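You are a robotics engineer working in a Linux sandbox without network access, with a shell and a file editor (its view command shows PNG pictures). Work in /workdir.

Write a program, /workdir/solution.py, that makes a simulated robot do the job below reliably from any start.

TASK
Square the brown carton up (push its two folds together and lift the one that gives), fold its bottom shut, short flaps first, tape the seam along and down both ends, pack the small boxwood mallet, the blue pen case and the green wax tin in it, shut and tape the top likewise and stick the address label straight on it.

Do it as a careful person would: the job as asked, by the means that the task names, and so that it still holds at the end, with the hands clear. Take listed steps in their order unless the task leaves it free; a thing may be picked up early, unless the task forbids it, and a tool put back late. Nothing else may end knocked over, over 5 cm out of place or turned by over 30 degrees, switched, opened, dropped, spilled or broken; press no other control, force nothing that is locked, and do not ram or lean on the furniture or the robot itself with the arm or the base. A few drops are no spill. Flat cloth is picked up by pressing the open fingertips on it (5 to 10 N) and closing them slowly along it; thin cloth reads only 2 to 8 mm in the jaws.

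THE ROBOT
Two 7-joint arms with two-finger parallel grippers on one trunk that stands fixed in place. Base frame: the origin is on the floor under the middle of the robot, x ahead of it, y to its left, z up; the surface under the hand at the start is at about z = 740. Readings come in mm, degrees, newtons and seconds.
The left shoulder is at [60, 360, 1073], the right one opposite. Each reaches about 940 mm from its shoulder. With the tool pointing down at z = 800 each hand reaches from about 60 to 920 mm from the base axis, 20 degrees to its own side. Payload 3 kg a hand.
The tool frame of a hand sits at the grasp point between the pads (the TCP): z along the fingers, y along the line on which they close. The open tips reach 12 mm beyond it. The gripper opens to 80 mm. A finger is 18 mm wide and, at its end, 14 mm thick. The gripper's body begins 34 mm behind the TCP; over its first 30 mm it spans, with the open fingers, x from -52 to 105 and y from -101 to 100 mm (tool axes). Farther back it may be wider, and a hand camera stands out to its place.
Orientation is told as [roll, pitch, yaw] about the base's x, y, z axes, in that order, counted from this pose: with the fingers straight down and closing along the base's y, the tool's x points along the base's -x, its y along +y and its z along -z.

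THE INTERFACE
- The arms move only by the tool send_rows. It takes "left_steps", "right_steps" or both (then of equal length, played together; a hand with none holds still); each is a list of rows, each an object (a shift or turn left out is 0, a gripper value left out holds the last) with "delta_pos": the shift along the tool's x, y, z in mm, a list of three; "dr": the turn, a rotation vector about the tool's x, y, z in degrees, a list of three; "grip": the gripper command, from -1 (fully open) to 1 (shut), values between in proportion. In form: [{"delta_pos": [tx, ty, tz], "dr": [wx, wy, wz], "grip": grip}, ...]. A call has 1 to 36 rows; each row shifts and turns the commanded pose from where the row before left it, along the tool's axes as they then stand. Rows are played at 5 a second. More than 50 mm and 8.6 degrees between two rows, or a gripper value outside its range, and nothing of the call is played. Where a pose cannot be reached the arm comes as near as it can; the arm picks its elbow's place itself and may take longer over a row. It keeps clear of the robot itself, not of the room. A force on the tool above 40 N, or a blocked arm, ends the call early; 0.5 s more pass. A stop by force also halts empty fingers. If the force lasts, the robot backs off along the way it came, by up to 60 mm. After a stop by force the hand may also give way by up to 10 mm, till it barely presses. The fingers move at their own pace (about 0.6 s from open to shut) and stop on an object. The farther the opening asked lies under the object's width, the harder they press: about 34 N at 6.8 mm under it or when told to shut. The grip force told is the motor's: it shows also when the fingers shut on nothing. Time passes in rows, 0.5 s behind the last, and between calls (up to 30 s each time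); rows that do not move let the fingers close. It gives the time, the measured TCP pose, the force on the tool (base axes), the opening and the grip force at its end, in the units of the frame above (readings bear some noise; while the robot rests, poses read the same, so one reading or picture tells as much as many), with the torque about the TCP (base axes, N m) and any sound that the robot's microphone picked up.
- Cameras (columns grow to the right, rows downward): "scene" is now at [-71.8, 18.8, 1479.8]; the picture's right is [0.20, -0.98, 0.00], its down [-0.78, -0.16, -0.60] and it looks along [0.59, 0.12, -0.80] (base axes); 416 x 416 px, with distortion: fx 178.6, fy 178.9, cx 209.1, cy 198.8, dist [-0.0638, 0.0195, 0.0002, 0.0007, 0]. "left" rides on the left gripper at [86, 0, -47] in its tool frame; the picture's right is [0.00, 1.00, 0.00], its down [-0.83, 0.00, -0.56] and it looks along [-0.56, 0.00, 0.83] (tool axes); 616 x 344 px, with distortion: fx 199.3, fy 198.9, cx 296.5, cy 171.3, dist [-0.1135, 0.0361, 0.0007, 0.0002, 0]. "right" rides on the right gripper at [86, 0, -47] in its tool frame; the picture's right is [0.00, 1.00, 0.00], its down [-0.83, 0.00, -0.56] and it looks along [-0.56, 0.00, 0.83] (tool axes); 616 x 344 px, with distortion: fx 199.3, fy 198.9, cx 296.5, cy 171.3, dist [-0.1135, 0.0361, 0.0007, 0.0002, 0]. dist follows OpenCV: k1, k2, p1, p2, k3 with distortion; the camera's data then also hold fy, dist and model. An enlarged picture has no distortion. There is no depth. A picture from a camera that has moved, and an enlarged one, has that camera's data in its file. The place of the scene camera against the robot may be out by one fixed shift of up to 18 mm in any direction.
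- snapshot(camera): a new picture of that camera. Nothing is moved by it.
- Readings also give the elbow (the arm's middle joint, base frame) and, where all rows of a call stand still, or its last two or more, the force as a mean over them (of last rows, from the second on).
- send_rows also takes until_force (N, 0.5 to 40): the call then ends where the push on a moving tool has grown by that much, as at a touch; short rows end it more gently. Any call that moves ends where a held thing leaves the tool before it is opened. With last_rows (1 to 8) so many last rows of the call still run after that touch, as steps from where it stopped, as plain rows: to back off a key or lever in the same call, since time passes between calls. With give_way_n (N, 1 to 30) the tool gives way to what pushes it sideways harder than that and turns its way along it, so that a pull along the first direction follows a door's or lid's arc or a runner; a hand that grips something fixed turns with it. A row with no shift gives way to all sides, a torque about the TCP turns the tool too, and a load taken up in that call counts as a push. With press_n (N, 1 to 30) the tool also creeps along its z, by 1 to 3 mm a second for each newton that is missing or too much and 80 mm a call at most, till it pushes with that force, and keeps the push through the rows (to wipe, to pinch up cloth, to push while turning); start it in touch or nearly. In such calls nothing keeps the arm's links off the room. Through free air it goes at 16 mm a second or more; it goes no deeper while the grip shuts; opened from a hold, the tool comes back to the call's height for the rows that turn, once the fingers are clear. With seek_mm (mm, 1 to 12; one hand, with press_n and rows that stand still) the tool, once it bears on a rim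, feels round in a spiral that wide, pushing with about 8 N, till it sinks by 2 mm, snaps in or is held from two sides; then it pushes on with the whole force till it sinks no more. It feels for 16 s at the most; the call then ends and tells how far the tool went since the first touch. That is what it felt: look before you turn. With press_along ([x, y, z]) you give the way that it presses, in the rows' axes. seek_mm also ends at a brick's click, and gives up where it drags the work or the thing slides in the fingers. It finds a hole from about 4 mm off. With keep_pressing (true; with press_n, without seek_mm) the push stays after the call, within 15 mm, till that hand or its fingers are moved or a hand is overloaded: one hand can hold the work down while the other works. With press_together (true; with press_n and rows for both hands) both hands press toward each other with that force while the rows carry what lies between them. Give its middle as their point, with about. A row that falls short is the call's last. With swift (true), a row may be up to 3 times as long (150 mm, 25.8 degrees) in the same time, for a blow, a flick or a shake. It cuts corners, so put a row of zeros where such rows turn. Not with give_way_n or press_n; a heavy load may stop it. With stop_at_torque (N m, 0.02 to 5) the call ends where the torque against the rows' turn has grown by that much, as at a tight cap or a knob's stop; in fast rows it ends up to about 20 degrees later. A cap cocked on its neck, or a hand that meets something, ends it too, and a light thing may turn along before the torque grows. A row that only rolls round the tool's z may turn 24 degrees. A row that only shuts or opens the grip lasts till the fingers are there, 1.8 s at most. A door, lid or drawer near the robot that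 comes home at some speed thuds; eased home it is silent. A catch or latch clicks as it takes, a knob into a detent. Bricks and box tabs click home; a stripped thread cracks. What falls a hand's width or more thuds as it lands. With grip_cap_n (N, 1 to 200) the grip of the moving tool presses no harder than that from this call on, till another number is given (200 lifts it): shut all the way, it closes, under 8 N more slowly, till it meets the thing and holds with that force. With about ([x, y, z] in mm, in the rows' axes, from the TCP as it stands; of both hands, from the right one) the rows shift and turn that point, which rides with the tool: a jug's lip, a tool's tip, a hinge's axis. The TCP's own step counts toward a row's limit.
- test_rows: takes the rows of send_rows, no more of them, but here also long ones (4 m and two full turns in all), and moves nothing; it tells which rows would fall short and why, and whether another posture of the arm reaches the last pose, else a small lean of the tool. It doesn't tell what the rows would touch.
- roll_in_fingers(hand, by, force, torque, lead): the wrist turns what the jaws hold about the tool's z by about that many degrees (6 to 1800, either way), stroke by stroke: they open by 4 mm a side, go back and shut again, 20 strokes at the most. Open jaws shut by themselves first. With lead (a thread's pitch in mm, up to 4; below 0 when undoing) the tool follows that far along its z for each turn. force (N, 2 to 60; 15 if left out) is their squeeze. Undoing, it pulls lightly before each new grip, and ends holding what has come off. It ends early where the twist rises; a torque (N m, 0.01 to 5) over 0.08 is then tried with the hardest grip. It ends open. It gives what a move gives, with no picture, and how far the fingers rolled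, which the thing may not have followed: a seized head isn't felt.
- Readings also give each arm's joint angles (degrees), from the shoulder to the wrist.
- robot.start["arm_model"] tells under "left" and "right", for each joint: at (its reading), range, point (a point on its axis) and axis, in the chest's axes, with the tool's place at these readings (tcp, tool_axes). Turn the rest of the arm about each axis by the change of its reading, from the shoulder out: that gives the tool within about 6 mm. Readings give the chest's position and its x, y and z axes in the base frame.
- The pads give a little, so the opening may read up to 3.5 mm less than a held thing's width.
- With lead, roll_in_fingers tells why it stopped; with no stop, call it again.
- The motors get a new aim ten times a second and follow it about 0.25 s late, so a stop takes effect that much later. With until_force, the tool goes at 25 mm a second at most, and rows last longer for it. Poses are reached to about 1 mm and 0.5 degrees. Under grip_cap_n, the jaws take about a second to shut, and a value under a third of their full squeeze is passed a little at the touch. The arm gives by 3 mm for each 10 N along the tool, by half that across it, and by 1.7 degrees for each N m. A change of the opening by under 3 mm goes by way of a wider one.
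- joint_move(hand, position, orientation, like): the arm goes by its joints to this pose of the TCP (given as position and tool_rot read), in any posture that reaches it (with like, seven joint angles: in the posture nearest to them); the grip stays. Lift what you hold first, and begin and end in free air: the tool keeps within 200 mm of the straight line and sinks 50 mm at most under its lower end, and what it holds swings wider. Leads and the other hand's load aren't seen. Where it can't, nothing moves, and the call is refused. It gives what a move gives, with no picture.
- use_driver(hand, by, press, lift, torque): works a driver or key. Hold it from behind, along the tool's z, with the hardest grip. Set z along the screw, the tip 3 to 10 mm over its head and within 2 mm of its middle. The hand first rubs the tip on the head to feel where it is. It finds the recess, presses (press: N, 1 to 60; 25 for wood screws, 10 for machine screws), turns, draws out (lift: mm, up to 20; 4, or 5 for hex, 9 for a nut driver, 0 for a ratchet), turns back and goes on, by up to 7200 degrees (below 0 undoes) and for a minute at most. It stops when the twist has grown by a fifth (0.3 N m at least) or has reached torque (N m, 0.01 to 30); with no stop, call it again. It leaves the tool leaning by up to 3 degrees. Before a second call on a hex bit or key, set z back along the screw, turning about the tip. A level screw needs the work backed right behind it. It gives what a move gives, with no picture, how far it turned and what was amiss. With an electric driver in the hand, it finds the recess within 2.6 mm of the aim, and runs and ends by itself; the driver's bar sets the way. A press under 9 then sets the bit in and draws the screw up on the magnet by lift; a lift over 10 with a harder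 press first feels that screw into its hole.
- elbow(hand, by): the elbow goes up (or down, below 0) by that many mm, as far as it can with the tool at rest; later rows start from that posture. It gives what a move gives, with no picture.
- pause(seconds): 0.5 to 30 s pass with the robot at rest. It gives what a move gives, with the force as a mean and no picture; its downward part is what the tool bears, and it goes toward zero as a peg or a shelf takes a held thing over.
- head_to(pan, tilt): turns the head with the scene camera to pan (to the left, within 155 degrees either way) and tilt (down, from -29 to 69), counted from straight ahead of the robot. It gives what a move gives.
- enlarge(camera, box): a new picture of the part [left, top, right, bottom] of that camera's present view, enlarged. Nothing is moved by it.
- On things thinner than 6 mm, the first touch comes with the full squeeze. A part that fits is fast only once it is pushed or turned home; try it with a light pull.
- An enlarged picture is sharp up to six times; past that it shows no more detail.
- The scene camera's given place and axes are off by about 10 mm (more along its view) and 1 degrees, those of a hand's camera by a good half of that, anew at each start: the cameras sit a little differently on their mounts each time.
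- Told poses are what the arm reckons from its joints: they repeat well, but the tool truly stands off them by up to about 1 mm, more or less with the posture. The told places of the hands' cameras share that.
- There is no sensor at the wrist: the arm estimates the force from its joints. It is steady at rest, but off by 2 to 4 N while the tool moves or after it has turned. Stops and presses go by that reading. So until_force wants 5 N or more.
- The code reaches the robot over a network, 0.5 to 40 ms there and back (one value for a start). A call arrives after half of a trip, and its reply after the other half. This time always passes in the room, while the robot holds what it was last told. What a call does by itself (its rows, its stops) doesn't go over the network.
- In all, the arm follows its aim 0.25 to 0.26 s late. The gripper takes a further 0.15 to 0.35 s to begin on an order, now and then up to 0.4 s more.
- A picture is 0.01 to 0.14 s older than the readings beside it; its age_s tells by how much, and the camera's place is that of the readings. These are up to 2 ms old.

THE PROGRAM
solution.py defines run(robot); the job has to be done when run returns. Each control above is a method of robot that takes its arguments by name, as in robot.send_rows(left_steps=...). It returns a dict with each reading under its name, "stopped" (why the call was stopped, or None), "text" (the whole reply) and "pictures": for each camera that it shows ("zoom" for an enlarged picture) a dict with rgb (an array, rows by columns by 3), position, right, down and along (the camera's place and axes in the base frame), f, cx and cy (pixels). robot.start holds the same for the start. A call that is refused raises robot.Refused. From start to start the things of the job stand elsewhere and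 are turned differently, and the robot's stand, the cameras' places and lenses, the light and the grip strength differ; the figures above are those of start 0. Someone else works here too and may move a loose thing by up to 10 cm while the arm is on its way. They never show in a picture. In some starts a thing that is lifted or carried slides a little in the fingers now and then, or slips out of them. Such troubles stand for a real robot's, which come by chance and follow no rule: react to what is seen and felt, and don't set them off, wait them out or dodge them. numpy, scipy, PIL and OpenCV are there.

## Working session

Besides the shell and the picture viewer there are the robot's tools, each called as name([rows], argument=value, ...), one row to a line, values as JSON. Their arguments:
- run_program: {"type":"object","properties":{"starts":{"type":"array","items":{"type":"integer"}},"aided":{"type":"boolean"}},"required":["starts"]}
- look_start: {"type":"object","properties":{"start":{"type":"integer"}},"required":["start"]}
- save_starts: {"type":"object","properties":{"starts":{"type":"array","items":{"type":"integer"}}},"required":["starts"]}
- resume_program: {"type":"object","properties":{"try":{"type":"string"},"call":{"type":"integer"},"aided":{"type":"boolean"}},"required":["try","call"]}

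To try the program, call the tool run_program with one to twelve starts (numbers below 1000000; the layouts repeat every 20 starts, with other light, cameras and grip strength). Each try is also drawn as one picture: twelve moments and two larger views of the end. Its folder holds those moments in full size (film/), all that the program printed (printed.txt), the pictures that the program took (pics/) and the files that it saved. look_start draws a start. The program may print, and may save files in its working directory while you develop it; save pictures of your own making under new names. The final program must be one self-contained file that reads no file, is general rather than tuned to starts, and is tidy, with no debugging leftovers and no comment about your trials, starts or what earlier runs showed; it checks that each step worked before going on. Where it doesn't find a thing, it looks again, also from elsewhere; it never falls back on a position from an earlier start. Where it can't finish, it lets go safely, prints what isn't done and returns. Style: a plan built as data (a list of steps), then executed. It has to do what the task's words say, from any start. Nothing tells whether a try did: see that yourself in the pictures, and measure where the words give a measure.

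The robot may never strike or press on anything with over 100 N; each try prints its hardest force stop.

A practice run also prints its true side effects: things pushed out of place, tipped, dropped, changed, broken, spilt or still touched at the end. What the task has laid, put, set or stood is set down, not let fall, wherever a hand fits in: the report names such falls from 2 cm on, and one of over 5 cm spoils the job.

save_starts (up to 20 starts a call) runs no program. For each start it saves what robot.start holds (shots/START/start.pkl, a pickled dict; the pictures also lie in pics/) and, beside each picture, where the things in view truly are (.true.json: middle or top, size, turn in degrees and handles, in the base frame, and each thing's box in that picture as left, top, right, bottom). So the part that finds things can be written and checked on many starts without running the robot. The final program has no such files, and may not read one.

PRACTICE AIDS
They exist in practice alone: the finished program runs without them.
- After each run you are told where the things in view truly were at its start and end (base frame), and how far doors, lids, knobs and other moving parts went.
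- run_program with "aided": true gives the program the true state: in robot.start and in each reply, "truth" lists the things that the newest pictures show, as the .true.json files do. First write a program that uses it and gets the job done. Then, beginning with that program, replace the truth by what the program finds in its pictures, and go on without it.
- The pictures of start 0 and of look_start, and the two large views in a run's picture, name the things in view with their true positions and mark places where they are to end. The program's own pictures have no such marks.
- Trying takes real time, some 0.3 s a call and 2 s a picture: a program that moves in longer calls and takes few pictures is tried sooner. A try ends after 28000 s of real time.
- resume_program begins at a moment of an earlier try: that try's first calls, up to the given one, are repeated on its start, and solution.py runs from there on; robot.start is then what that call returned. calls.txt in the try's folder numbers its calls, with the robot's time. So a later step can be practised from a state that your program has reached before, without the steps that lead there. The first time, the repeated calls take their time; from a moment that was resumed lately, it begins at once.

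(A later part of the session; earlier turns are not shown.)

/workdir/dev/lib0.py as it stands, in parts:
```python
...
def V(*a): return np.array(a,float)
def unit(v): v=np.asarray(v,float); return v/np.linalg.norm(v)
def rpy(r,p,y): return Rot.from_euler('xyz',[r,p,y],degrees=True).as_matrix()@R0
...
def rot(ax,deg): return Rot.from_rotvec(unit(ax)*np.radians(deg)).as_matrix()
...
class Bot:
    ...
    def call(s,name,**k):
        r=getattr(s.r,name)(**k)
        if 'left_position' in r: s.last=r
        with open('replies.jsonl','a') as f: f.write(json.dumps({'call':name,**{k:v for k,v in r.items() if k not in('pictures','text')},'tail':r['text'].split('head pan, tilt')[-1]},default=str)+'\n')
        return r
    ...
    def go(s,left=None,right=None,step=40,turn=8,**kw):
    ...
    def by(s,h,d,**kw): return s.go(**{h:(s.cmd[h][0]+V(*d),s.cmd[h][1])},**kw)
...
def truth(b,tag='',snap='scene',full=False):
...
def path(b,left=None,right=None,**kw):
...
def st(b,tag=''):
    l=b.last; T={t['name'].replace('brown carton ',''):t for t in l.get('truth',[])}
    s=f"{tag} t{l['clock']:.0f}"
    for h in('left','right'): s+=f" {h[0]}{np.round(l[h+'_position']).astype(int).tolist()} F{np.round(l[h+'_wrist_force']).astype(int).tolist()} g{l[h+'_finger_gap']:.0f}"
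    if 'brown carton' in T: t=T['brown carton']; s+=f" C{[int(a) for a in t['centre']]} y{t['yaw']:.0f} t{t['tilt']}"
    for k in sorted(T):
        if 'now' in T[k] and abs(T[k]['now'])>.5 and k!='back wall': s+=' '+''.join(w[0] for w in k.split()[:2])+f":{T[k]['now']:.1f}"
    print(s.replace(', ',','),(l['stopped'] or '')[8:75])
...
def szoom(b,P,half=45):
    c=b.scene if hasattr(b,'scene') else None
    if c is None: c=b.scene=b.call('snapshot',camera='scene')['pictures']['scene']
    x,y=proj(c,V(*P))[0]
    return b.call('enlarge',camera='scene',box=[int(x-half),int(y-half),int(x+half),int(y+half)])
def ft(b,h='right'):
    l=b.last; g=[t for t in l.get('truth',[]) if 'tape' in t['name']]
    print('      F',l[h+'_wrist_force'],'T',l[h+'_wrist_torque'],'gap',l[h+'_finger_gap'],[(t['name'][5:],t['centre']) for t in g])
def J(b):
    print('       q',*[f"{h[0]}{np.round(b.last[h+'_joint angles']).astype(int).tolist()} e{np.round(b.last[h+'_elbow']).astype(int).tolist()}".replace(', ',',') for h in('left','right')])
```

View /workdir/view/m.png

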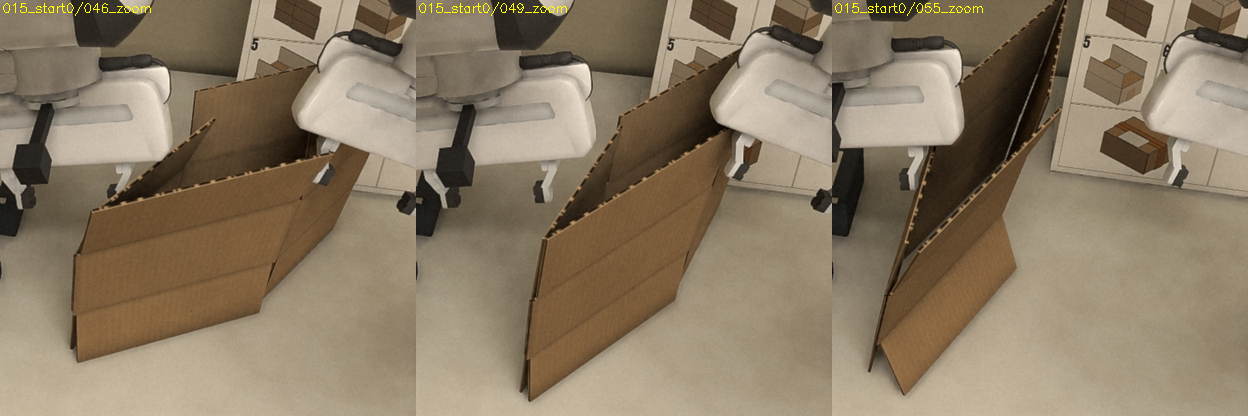

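```bash
cd /workdir
cat dev/lib0.py > solution.py; cat >> solution.py <<'E'
def run(robot):
    b=Bot(robot)
    RR=rpy(0,0,90)
    b.go(right=(V(560,0,1012),rot((1,0,0),-2)@RR),step=15); b.by('right',(0,0,-9),step=3); st(b)
    b.go(right=(*b.cmd['right'],.3)); b.go(right=(V(560,-125,1000),RR)); b.go(right=(*b.cmd['right'],1)); st(b)
    T=truth(b); B=V(*T['back wall']['centre']); B[2]=740+136+47; th0=T['left wall']['now']
    Q=rot((0,0,1),T['brown carton']['yaw']+90); e1=Q@V(0,1,0); e2=Q@V(1,0,0); Z=V(0,0,1); C=B-85*e2
    def hand(sg,ph,out=0,up=0):
        th=np.radians(np.interp(ph,[0,50],[th0,90])); f=np.radians(ph); r=np.interp(ph,[0,90],[55,55])
        s=np.sin(th)*e2-np.cos(th)*e1; n=-sg*(np.sin(th)*e1+np.cos(th)*e2)
        P=B+sg*120*e1-s*130+n*(r*np.sin(f)-3.5*np.cos(f)-out)+Z*(r*np.cos(f)+3.5*np.sin(f)+up)
        R=Q@rot((1,0,0),-sg*25)@rpy(0,22,0)
        return P-R@V(0,-sg*np.interp(ph,[55,75],[13,-13]),12),R,1
    b.go(left=hand(1,0,25,80)); b.go(left=hand(1,0,25)); st(b); J(b)
    truth(b)
    for A in([-15,-10,-5,0,5,10,15],[20,25,30],range(35,61,5),range(65,81,5),range(83,93,3),range(95,121,5)):
        path(b,left=[hand(1,a) for a in A]); st(b,A[-1])
        if A[-1] in(60,92): szoom(b,C,50); J(b)
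    th0=90
    for A in(range(115,89,-5),range(85,59,-5),range(55,19,-5)):
        path(b,left=[hand(1,a) for a in A]); st(b,A[-1])
    szoom(b,C,50)
E
```

```text
(no output)
```

resume_program(try="runs/014_start0", call=25, aided=true)

```text
start 0: the program ran to its end; ended at 87 s after 22 calls; force stops 3, the hardest at 43 N; side effects: order box left bottom is still touched; order box back bottom is still touched; picture: runs/016_start0/film.png
truly, at the start (base frame, mm): brown carton middle [410.0, -5.0, 742.0], turned -90.0 degrees; small boxwood mallet middle [299.0, 252.0, 765.0], turned 0.0 degrees; brown carton inside top [365.0, -5.0, 828.0], turned -90.0 degrees; blue pen case middle [463.0, 255.0, 752.0], turned -88.0 degrees; green wax tin middle [385.0, 210.0, 752.0], turned -90.0 degrees; address label middle [570.0, 235.0, 815.0], turned -90.0 degrees; brown carton left wall middle [410.0, 30.0, 749.0], turned to 2.0 degrees (shut 90.0, open 0.0); brown carton left bottom flap middle [320.0, 30.0, 749.0], turned to 0.0 degrees (shut 90.0, open 0.0); brown carton left top flap middle [500.0, 30.0, 749.0], turned to 0.0 degrees (shut 90.0, open 0.0); brown carton front bottom flap middle [316.0, -5.0, 742.0], turned to 0.0 degrees (shut 90.0, open 0.0); brown carton front top flap middle [504.0, -5.0, 742.0], turned to 0.0 degrees (shut 90.0, open 0.0); brown carton back wall middle [410.0, -175.0, 752.0], turned to 178.0 degrees (shut 90.0, open 0.0); label feeder middle [596.0, 235.0, 777.0], turned -90.0 degrees; brown carton back bottom flap middle [316.0, -175.0, 752.0], turned to 0.0 degrees (shut 90.0, open 0.0); brown carton back top flap middle [504.0, -175.0, 752.0], turned to 0.0 degrees (shut 90.0, open 0.0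)
truly, at the end (base frame, mm): brown carton middle [387.0, -74.0, 878.0], turned -90.0 degrees; small boxwood mallet middle [299.0, 252.0, 765.0], turned 0.0 degrees; brown carton inside top [474.0, -75.0, 922.0], turned -90.0 degrees; blue pen case middle [463.0, 255.0, 752.0], turned -88.0 degrees; green wax tin middle [385.0, 210.0, 752.0], turned -90.0 degrees; address label middle [570.0, 235.0, 815.0], turned -90.0 degrees; brown carton left bottom flap middle [475.0, 43.0, 967.0], turned to 9.0 degrees (shut 90.0, open 0.0); brown carton back bottom flap middle [563.0, -69.0, 970.0], turned to -2.7 degrees (shut 90.0, open 0.0); brown carton left wall middle [474.0, 50.0, 877.0], turned to 91.9 degrees (shut 90.0, open 0.0); brown carton right bottom flap middle [474.0, -193.0, 967.0], turned to 0.1 degrees (shut 90.0, open 0.0); brown carton back wall middle [560.0, -69.0, 876.0], turned to 88.1 degrees (shut 90.0, open 0.0); brown carton front bottom flap middle [388.0, -74.0, 972.0], turned to 0.3 degrees (shut 90.0, open 0.0); brown carton right wall middle [473.0, -193.0, 877.0], turned to 91.9 degrees (shut 90.0, open 0.0); brown carton left top flap middle [473.0, 51.0, 788.0], turned to -1.0 degrees (shut 90.0, open 0.0); brown carton right top flap middle [472.0, -193.0, 788.0], turned to 0.1 degrees (shut 90.0, open 0.0); brown carton front top flap middle [386.0, -74.0, 785.0], turned to 1.2 degrees (shut 90.0, open 0.0)
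truly, parts that move: brown carton left wall turns from 90 (shut) to 0 (open) degrees: 2 at the start, 2 to 119.2 on the way, 91.9 at the end; brown carton left bottom flap turns from 90 (shut) to 0 (open) degrees: 0 at the start, 0 to 21.8 on the way, 9 at the end; brown carton left top flap turns from 90 (shut) to 0 (open) degrees: 0 at the start, -1 to 0 on the way, -1 at the end; brown carton front bottom flap turns from 90 (shut) to 0 (open) degrees: 0 at the start, 0 to 0.3 on the way, 0.3 at the end; brown carton front top flap turns from 90 (shut) to 0 (open) degrees: 0 at the start, -0.9 to 1.4 on the way, 1.2 at the end; brown carton back wall turns from 90 (shut) to 0 (open) degrees: 178 at the start, 60.8 to 178 on the way, 88.1 at the end; brown carton back bottom flap turns from 90 (shut) to 0 (open) degrees: 0 at the start, -9.6 to 0 on the way, -2.7 at the end; brown carton back top flap turns from 90 (shut) to 0 (open) degrees: 0 at the start, -2.7 to 1.9 on the way, 1.5 at the end
```

```bash
cd /workdir; dev/out
```

```text
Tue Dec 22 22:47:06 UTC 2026
 t66 l[479,301,1050] F[3,-2,-2] g60 r[560,0,1002] F[0,2,2] g3 C[424,47,879] y-90 t89 bb:-0.7 ft:1.4 lt:-1 lw:51.8 rw:51.8 
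 t70 l[479,301,1050] F[2,-2,-2] g60 r[560,-125,997] F[-1,-1,2] g3 C[424,49,876] y-90 t90 ft:1.3 lw:51.7 rw:51.7 
 C[424, 49, 876] y-90 t90 bb:-0.1 bw:128.3 fb:0.3 ft:1.3 lb:-0 lw:51.7 rb:0.1 rt:0.1 rw:51.7 
 t74 l[480,182,983] F[-1,0,1] g0 r[559,-125,997] F[0,1,1] g3 C[423,49,876] y-90 t90 lt:-1 lw:51.5 rw:51.5 
       q l[7,1,5,131,30,69,-8] e[146,341,1388] r[-12,7,37,123,-4,51,-62] e[171,-332,1379]
 C[423, 49, 876] y-90 t90 bb:-0.2 bw:128.5 fb:0.3 lb:-0 lt:-1 lw:51.5 rb:0.1 rt:0.1 rw:51.5 
15 t76 l[444,129,982] F[0,2,4] g0 r[559,-125,997] F[-1,1,1] g3 C[397,4,876] y-90 t90 ft:1.3 lb:2.5 lt:-1 lw:68.3 rw:68.3 
30 t77 l[433,91,978] F[0,3,4] g0 r[559,-125,997] F[0,0,1] g3 C[386,-41,876] y-89 t90 ft:1.3 lb:6.2 lt:-1 lw:83.9 rw:83.9 
60 t79 l[438,31,968] F[-3,14,17] g0 r[560,-128,997] F[0,-5,1] g3 C[393,-117,876] y-89 t90 bb:-2.4 lb:13.2 lt:-1 lw:109.1 rw:109.1 
       q l[17,4,15,131,38,58,3] e[153,310,1382] r[-12,7,37,123,-4,52,-62] e[173,-333,1378]
80 t80 l[440,9,962] F[-3,20,26] g0 r[561,-130,996] F[4,-13,0] g5 C[398,-145,876] y-89 t90 bb:-7.7 bt:-2.7 ft:-0.6 lb:19.4 lt:-1 lw:117.8 rw:117.7 
92 t81 l[441,10,963] F[-4,5,6] g0 r[562,-133,996] F[2,-6,1] g4 C[400,-145,876] y-89 t90 bb:-6.4 bt:-1 ft:-0.9 lb:17.1 lt:-1 lw:117.2 rw:117.2 in row 3 (left hand): the force on the tool passed its limit at 40 
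       q l[18,6,16,131,41,52,3] e[157,304,1380] r[-12,8,37,122,-4,54,-63] e[176,-334,1377]
120 t82 l[440,4,956] F[-6,4,6] g0 r[563,-137,996] F[4,-4,0] g4 C[400,-152,876] y-90 t90 bb:-9.6 bt:-1.4 ft:-0.7 lb:21.8 lt:-1 lw:119.2 rw:119.2 in row 3 (left hand): the force on the tool passed its limit at 43 
90 t83 l[441,4,956] F[-5,5,6] g0 r[564,-138,996] F[3,-3,3] g4 C[402,-151,876] y-90 t90 bb:-8.1 bt:-0.6 ft:-0.6 lb:19.9 lt:-1 lw:118.2 rw:118.2 in row 2 (left hand): the force on the tool passed its limit at 42 
60 t85 l[434,26,960] F[-3,-1,3] g0 r[564,-137,996] F[2,-2,4] g3 C[397,-131,876] y-90 t90 bb:-4.6 bt:1.9 ft:1.2 lb:17.3 lt:-1 lw:111.1 rw:111.1 
20 t87 l[435,63,979] F[-2,0,2] g0 r[564,-137,996] F[0,-1,5] g3 C[387,-74,878] y-90 t91 bb:-2.7 bt:1.5 lb:9 lt:-1 lw:91.9 rw:91.9 
47 86.9 s enlarge
```

View /workdir/view/m.png

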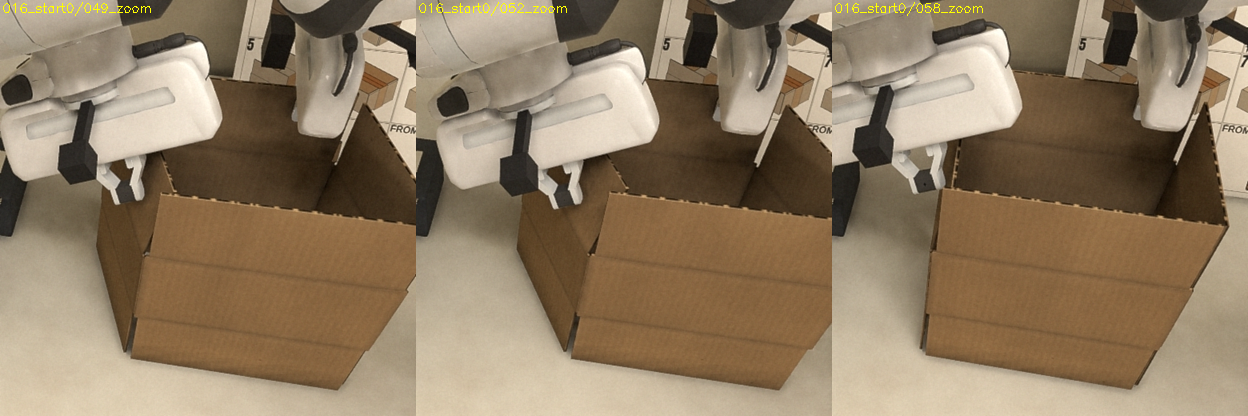

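```bash
cd /workdir; cat dev/lib0.py > solution.py; cat >> solution.py <<'E'
def run(robot):
    b=Bot(robot)
    b.by('left',(0,70,70)); b.go(right=(b.cmd['right'][0],rpy(0,0,90),1)); st(b)
    T=truth(b); Z=V(0,0,1)
    def fr():
        T={t['name'].replace('brown carton ',''):t for t in b.last['truth']}
        f=T['left bottom flap']; return V(*f['pivot']),unit(V(*f['axis'])*[1,1,0]),f['now'],T['left wall']['now']
    H,ax,ph0,th0=fr(); K=H+85*ax
    def pin(th,ph,up=0):
        Q=rot(Z,th-th0); a=Q@ax; F=rot(a,ph); R=F@np.c_[a,np.cross(Z,a),Z]@rpy(0,22,0)
        return K-105*a+F@Z*(65+up),R
    b.go(left=pin(th0,ph0,70)+(0,)); b.go(left=pin(th0,ph0)); b.go(left=pin(th0,ph0)+(1,)); st(b)
    b.go(left=pin(90,ph0),step=10,turn=4); b.call('pause',seconds=1); st(b); ft(b,'left')
    for A in([10,15,20],[25,30,35],[40,45,50]):
        path(b,left=[pin(90,a) for a in A+[A[-1]]*3]); st(b,A[-1]); ft(b,'left'); J(b)
    szoom(b,K,60)
    b.go(left=pin(90,45,10)+(-.3,)); b.go(left=pin(90,30,80)); st(b)
    b.call('pause',seconds=5); st(b)
    H,ax,ph0,th0=fr(); B=K; e1=V(0,1,0); e2=V(1,0,0)
    def hand(sg,ph,out=0,up=0):
        th=np.radians(np.interp(ph,[ph0,60],[th0,90])); f=np.radians(ph); r=65
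        s=np.sin(th)*e2-np.cos(th)*e1; n=-sg*(np.sin(th)*e1+np.cos(th)*e2)
        P=K-s*115+n*(r*np.sin(f)-3.5*np.cos(f)-out)+Z*(r*np.cos(f)+3.5*np.sin(f)+up)
        R=rot((1,0,0),-sg*15)@rpy(0,22,0)
        return P-R@V(0,-sg*np.interp(ph,[65,85],[13,-13]),15),R,1
    b.go(left=hand(1,ph0,15,70)); b.go(left=hand(1,ph0,15)); b.call('pause',seconds=1); st(b); ft(b,'left')
    for A in(range(int(ph0),51,5),range(55,71,5),range(75,91,5),range(95,111,5)):
        path(b,left=[hand(1,a) for a in list(A)+[A[-1]]*3]); st(b,A[-1]); ft(b,'left')
        if A[-1] in(90,): szoom(b,K,60); J(b)
    for A in(range(105,89,-5),range(85,69,-5),range(65,29,-5)):
        path(b,left=[hand(1,a) for a in list(A)+[A[-1]]*3]); st(b,A[-1]); ft(b,'left')
    b.by('left',(0,40,60)); b.call('pause',seconds=10); st(b)
    szoom(b,K,60)
E
```

```text
(no output)
```

resume_program(try="runs/016_start0", call=47, aided=true)

```text
start 0: the program crashed; ended at 99 s after 11 calls; force stops 3, the hardest at 43 N; side effects: order box left bottom is still touched; order box back bottom is still touched; picture: runs/017_start0/film.png
truly, at the start (base frame, mm): brown carton middle [410.0, -5.0, 742.0], turned -90.0 degrees; small boxwood mallet middle [299.0, 252.0, 765.0], turned 0.0 degrees; brown carton inside top [365.0, -5.0, 828.0], turned -90.0 degrees; blue pen case middle [463.0, 255.0, 752.0], turned -88.0 degrees; green wax tin middle [385.0, 210.0, 752.0], turned -90.0 degrees; address label middle [570.0, 235.0, 815.0], turned -90.0 degrees; brown carton left wall middle [410.0, 30.0, 749.0], turned to 2.0 degrees (shut 90.0, open 0.0); brown carton left bottom flap middle [320.0, 30.0, 749.0], turned to 0.0 degrees (shut 90.0, open 0.0); brown carton left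 top flap middle [500.0, 30.0, 749.0], turned to 0.0 degrees (shut 90.0, open 0.0); brown carton front bottom flap middle [316.0, -5.0, 742.0], turned to 0.0 degrees (shut 90.0, open 0.0); brown carton front top flap middle [504.0, -5.0, 742.0], turned to 0.0 degrees (shut 90.0, open 0.0); brown carton back wall middle [410.0, -175.0, 752.0], turned to 178.0 degrees (shut 90.0, open 0.0); label feeder middle [596.0, 235.0, 777.0], turned -90.0 degrees; brown carton back bottom flap middle [316.0, -175.0, 752.0], turned to 0.0 degrees (shut 90.0, open 0.0); brown carton back top flap middle [504.0, -175.0, 752.0], turned to 0.0 degrees (shut 90.0, open 0.0)
truly, at the end (base frame, mm): brown carton middle [389.0, -71.0, 880.0], turned -90.0 degrees; small boxwood mallet middle [299.0, 252.0, 765.0], turned 0.0 degrees; brown carton inside top [477.0, -71.0, 923.0], turned -90.0 degrees; blue pen case middle [463.0, 255.0, 752.0], turned -88.0 degrees; green wax tin middle [385.0, 210.0, 752.0], turned -90.0 degrees; address label middle [570.0, 235.0, 815.0], turned -90.0 degrees; brown carton left bottom flap middle [478.0, 37.0, 966.0], turned to 19.4 degrees (shut 90.0, open 0.0); brown carton back bottom flap middle [564.0, -69.0, 970.0], turned to 0.7 degrees (shut 90.0, open 0.0); brown carton right bottom flap middle [477.0, -192.0, 968.0], turned to 0.1 degrees (shut 90.0, open 0.0); brown carton left wall middle [476.0, 52.0, 878.0], turned to 90.7 degrees (shut 90.0, open 0.0); brown carton front bottom flap middle [391.0, -71.0, 973.0], turned to 0.1 degrees (shut 90.0, open 0.0); brown carton back wall middle [563.0, -69.0, 876.0], turned to 89.3 degrees (shut 90.0, open 0.0); brown carton right wall middle [476.0, -192.0, 878.0], turned to 90.7 degrees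 (shut 90.0, open 0.0); brown carton left top flap middle [475.0, 53.0, 788.0], turned to -1.0 degrees (shut 90.0, open 0.0); brown carton back top flap middle [560.0, -69.0, 783.0], turned to 1.5 degrees (shut 90.0, open 0.0); brown carton right top flap middle [474.0, -192.0, 788.0], turned to 0.1 degrees (shut 90.0, open 0.0)
truly, parts that move: brown carton left wall turns from 90 (shut) to 0 (open) degrees: 2 at the start, 2 to 119.2 on the way, 90.7 at the end; brown carton left bottom flap turns from 90 (shut) to 0 (open) degrees: 0 at the start, 0 to 21.8 on the way, 19.4 at the end; brown carton left top flap turns from 90 (shut) to 0 (open) degrees: 0 at the start, -1 to 0 on the way, -1 at the end; brown carton front bottom flap turns from 90 (shut) to 0 (open) degrees: 0 at the start, 0 to 0.3 on the way, 0.1 at the end; brown carton front top flap turns from 90 (shut) to 0 (open) degrees: 0 at the start, -0.9 to 1.4 on the way, 1.2 at the end; brown carton back wall turns from 90 (shut) to 0 (open) degrees: 178 at the start, 60.8 to 178 on the way, 89.3 at the end; brown carton back bottom flap turns from 90 (shut) to 0 (open) degrees: 0 at the start, -9.6 to 0.8 on the way, 0.7 at the end; brown carton back top flap turns from 90 (shut) to 0 (open) degrees: 0 at the start, 0 to 1.5 on the way, 1.5 at the end
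Traceback (most recent call last):
  File "solution.py", line 133, in run
    path(b,left=[pin(90,a) for a in A+[A[-1]]*3]); st(b,A[-1]); ft(b,'left'); J(b)
    ~~~~^^^^^^^^^^^^^^^^^^^^^^^^^^^^^^^^^^^^^^^^^
  File "solution.py", line 85, in path
    r=b.call('send_rows',**{k:v[i:i+36] for k,v in rows.items()},**kw)
  File "solution.py", line 21, in call
    r=getattr(s.r,name)(**k)
Refused: row 1 steps farther than a row can; nothing moved
```

```bash
cd /workdir; dev/out
```

```text
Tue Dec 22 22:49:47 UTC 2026
 t89 l[435,133,1050] F[0,1,1] g0 r[564,-137,996] F[0,0,4] g3 C[394,-27,881] y-90 t91 bb:0.8 ft:1.2 lb:8.6 lt:-1 lw:75.9 rw:75.9 
 C[394, -27, 881] y-90 t91 bb:0.8 bw:104.1 fb:0.1 ft:1.2 lb:8.6 lt:-1 lw:75.9 rb:0.1 rt:0.1 rw:75.9 
 t92 l[458,70,990] F[-1,-1,1] g3 r[563,-137,996] F[-1,-2,4] g3 C[394,-28,880] y-90 t91 bb:0.7 ft:1.2 lb:8.9 lt:-1 lw:76.4 rw:76.4 
 t95 l[458,44,990] F[-1,0,0] g3 r[564,-137,996] F[-1,-2,5] g3 C[389,-69,880] y-90 t91 bb:0.7 ft:1.2 lb:8.9 lt:-1 lw:90.4 rw:90.4 
      F [-1.4, 0.5, 0.3] T [0.05, -0.01, -0.08] gap 3.2 []
20 t99 l[458,31,987] F[-2,0,2] g3 r[564,-137,996] F[-1,0,4] g3 C[389,-71,880] y-90 t91 bb:0.7 ft:1.2 lb:19.4 lt:-1 lw:90.7 rw:90.7 
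      F [-1.7, -0.1, 1.7] T [0, -0.24, -0.18] gap 3.2 []
       q l[-20,41,72,104,-31,94,68] e[300,363,1294] r[-12,7,36,123,-5,52,-62] e[172,-334,1379]
   RESYNC left 17.5 15.1
35 t99 l[458,31,987] F[-1,0,1] g3 r[564,-137,996] F[-1,-1,4] g3 C[389,-71,880] y-90 t91 bb:0.7 ft:1.2 lb:19.4 lt:-1 lw:90.7 rw:90.7 
      F [-1, 0.4, 0.8] T [0.01, -0.16, -0.08] gap 3.2 []
       q l[-20,41,72,104,-31,94,68] e[300,363,1294] r[-12,7,36,123,-5,52,-62] e[172,-334,1379]
57 99.3 s send_rows
```

View /workdir/view/m.png

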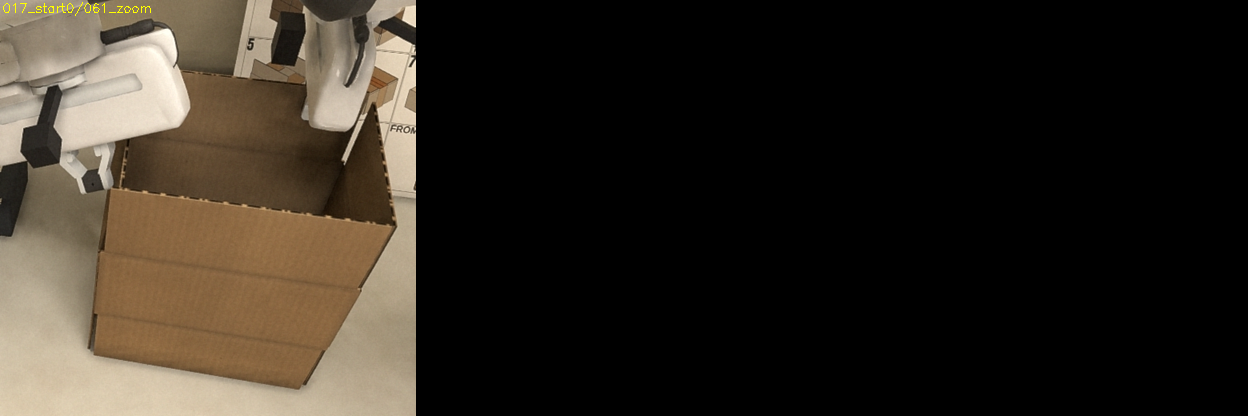

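```bash
cd /workdir; ls; cat dev/lib0.py; ls runs
```

```text
dev
pics
runs
shots
solution.py
start0
view
import numpy as np, cv2, json, pickle
from scipy.spatial.transform import Rotation as Rot
R0=np.diag([-1.,1,-1])
def V(*a): return np.array(a,float)
def unit(v): v=np.asarray(v,float); return v/np.linalg.norm(v)
def rpy(r,p,y): return Rot.from_euler('xyz',[r,p,y],degrees=True).as_matrix()@R0
def to_rpy(R): return Rot.from_matrix(R@R0).as_euler('xyz',degrees=True).tolist()
def rot(ax,deg): return Rot.from_rotvec(unit(ax)*np.radians(deg)).as_matrix()
def frame(z,x=None,y=None):
    z=unit(z)
    if x is not None:
        y=unit(np.cross(z,x)); x=np.cross(y,z)
    else:
        x=unit(np.cross(y,z)); y=np.cross(z,x)
    return np.c_[x,y,z]
class Bot:
    def __init__(s,robot):
        s.r=robot; s.last=robot.start; s.n=0; s.cmd={h:s.pose(h) for h in('left','right')}
    def pose(s,h): return V(*s.last[h+'_position']),rpy(*s.last[h+'_tool_rot'])
    def call(s,name,**k):
        r=getattr(s.r,name)(**k)
        if 'left_position' in r: s.last=r
        with open('replies.jsonl','a') as f: f.write(json.dumps({'call':name,**{k:v for k,v in r.items() if k not in('pictures','text')},'tail':r['text'].split('head pan, tilt')[-1]},default=str)+'\n')
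        return r
    def show(s,tag=''):
        l=s.last
        print(tag,'t',l['clock'],'stop:',l['stopped'])
        for h in('left','right'):
            print('   ',h[0],l[h+'_position'],l[h+'_tool_rot'],'F',l[h+'_wrist_force'],'T',l[h+'_wrist_torque'],'gap',l[h+'_finger_gap'],l[h+'_finger_force'])
    def go(s,left=None,right=None,step=40,turn=8,**kw):
        tg={h:t for h,t in(('left',left),('right',right)) if t is not None}
        n=1
        for h,t in tg.items():
            p,R=s.cmd[h]
            n=max(n,int(np.ceil(np.linalg.norm(t[0]-p)/step)),int(np.ceil(np.degrees(Rot.from_matrix(R.T@t[1]).magnitude())/turn)))
        P={}
        for h,t in tg.items():
            p,R=s.cmd[h]; w=Rot.from_matrix(R.T@t[1]).as_rotvec()
            P[h]=[(p+(t[0]-p)*i/n,R@Rot.from_rotvec(w*i/n).as_matrix())+tuple(t[2:]) for i in range(1,n+1)]
        return path(s,**P,**kw)
    def by(s,h,d,**kw): return s.go(**{h:(s.cmd[h][0]+V(*d),s.cmd[h][1])},**kw)
def cam_pose(target,along,dist,down):
    a=unit(along); r=unit(np.cross(down,a)); d=np.cross(a,r)
    C=np.c_[r,d,a]; T=np.c_[V(0,1,0),V(-.829,0,-.559),V(-.559,0,.829)]
    R=C@T.T; R=Rot.from_matrix(R).as_matrix()
    return V(*target)-a*dist-R@V(86,0,-47),R
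def proj(c,P):
    P=np.atleast_2d(P)-c['position']; x=P@c['right']/(P@c['along']); y=P@c['down']/(P@c['along'])
    if 'dist' in c:
        k1,k2,p1,p2,k3=c['dist']; r2=x*x+y*y; g=1+k1*r2+k2*r2*r2
        x,y=x*g+2*p1*x*y+p2*(r2+2*x*x),y*g+p1*(r2+2*y*y)+2*p2*x*y
    return np.c_[c['cx']+c['f']*x,c['cy']+c.get('fy',c['f'])*y]
def zoom(b,h,k=2,at=(300,172)):
    w,hh=308/k,172/k
    return b.call('enlarge',camera=h,box=[int(at[0]-w),int(at[1]-hh),int(at[0]+w),int(at[1]+hh)])
def truth(b,tag='',snap='scene',full=False):
    r=b.call('snapshot',camera=snap) if snap else b.last
    T={t['name'].replace('brown carton ',''):t for t in r.get('truth',[])}
    s=tag+' '
    if 'brown carton' in T: t=T['brown carton']; s+=f"C{t['centre']} y{t['yaw']} t{t['tilt']} "
    elif 'inside' in T: s+=f"I{T['inside']['top']} {T['inside']['yaw']} "
    for k in sorted(T):
        if 'now' in T[k]: s+=''.join(w[0] for w in k.split()[:2])+f":{T[k]['now']:.1f} "
    print(s)
    if full:
        for k in T: print('     ',k,{a:v for a,v in T[k].items() if a in('centre','pivot','axis','yaw','tilt','handles')})
    return T
def brief(b,tag=''):
    l=b.last
    print(tag,l['clock'],*[f"{h[0]}{l[h+'_position']} F{l[h+'_wrist_force']} g{l[h+'_finger_gap']}" for h in('left','right')],l['stopped'] or '')
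import builtins
def print(*a):
    with open('log.txt','a') as f: builtins.print(*a,file=f)
def path(b,left=None,right=None,**kw):
    rows={}
    for h,T in(('left',left),('right',right)):
        if T is None: continue
        p,R=b.cmd[h]; L=[]
        for t in T:
            row={'delta_pos':(R.T@(t[0]-p)).tolist(),'dr':np.degrees(Rot.from_matrix(R.T@t[1]).as_rotvec()).tolist()}
            if len(t)>2: row['grip']=t[2]
            L.append(row); p,R=t[0],t[1]
        rows[h+'_steps']=L; n=len(L); b.cmd[h]=(p,R)
    for i in range(0,n,36):
        r=b.call('send_rows',**{k:v[i:i+36] for k,v in rows.items()},**kw)
        if r['stopped'] or 'press_n' in kw:
            for h in('left','right'):
                if h+'_steps' in rows or 'limit' in (r['stopped'] or ''): b.cmd[h]=b.pose(h)
        tail=r['text'].split('head pan, tilt')[1].split('\n')[1:]
        tail=[t for t in tail if t!=r['stopped'] and not t.startswith('stops so far')]
        if tail: print('   NOTE',' / '.join(tail)[:400])
        if r['stopped']: break
    for h in('left','right'):
        p,R=b.pose(h); e=np.linalg.norm(p-b.cmd[h][0]); a=np.degrees(Rot.from_matrix(R.T@b.cmd[h][1]).magnitude())
        if e>4+.5*np.linalg.norm(r[h+'_wrist_force']) or a>6: print('   RESYNC',h,round(e,1),round(a,1)); b.cmd[h]=(p,R)
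    return r

def st(b,tag=''):
    l=b.last; T={t['name'].replace('brown carton ',''):t for t in l.get('truth',[])}
    s=f"{tag} t{l['clock']:.0f}"
    for h in('left','right'): s+=f" {h[0]}{np.round(l[h+'_position']).astype(int).tolist()} F{np.round(l[h+'_wrist_force']).astype(int).tolist()} g{l[h+'_finger_gap']:.0f}"
    if 'brown carton' in T: t=T['brown carton']; s+=f" C{[int(a) for a in t['centre']]} y{t['yaw']:.0f} t{t['tilt']}"
    for k in sorted(T):
        if 'now' in T[k] and abs(T[k]['now'])>.5 and k!='back wall': s+=' '+''.join(w[0] for w in k.split()[:2])+f":{T[k]['now']:.1f}"
    print(s.replace(', ',','),(l['stopped'] or '')[8:75])
def gunpose(roller,u,w,gu=-62):
    u=unit(u); w=unit(w); v=np.cross(w,u)
    return V(*roller)+u*(gu-141.5)+v*(-17+50.5),np.c_[-u,v,-w]
def szoom(b,P,half=45):
    c=b.scene if hasattr(b,'scene') else None
    if c is None: c=b.scene=b.call('snapshot',camera='scene')['pictures']['scene']
    x,y=proj(c,V(*P))[0]
    return b.call('enlarge',camera='scene',box=[int(x-half),int(y-half),int(x+half),int(y+half)])
def ft(b,h='right'):
    l=b.last; g=[t for t in l.get('truth',[]) if 'tape' in t['name']]
    print('      F',l[h+'_wrist_force'],'T',l[h+'_wrist_torque'],'gap',l[h+'_finger_gap'],[(t['name'][5:],t['centre']) for t in g])
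def J(b):
    print('       q',*[f"{h[0]}{np.round(b.last[h+'_joint angles']).astype(int).tolist()} e{np.round(b.last[h+'_elbow']).astype(int).tolist()}".replace(', ',',') for h in('left','right')])
002_start0
003_start0
004_start0
005_start0
006_start0
007_start0
008_start0
009_start0
010_start0
011_start0
012_start0
013_start0
014_start0
015_start0
016_start0
017_start0
```

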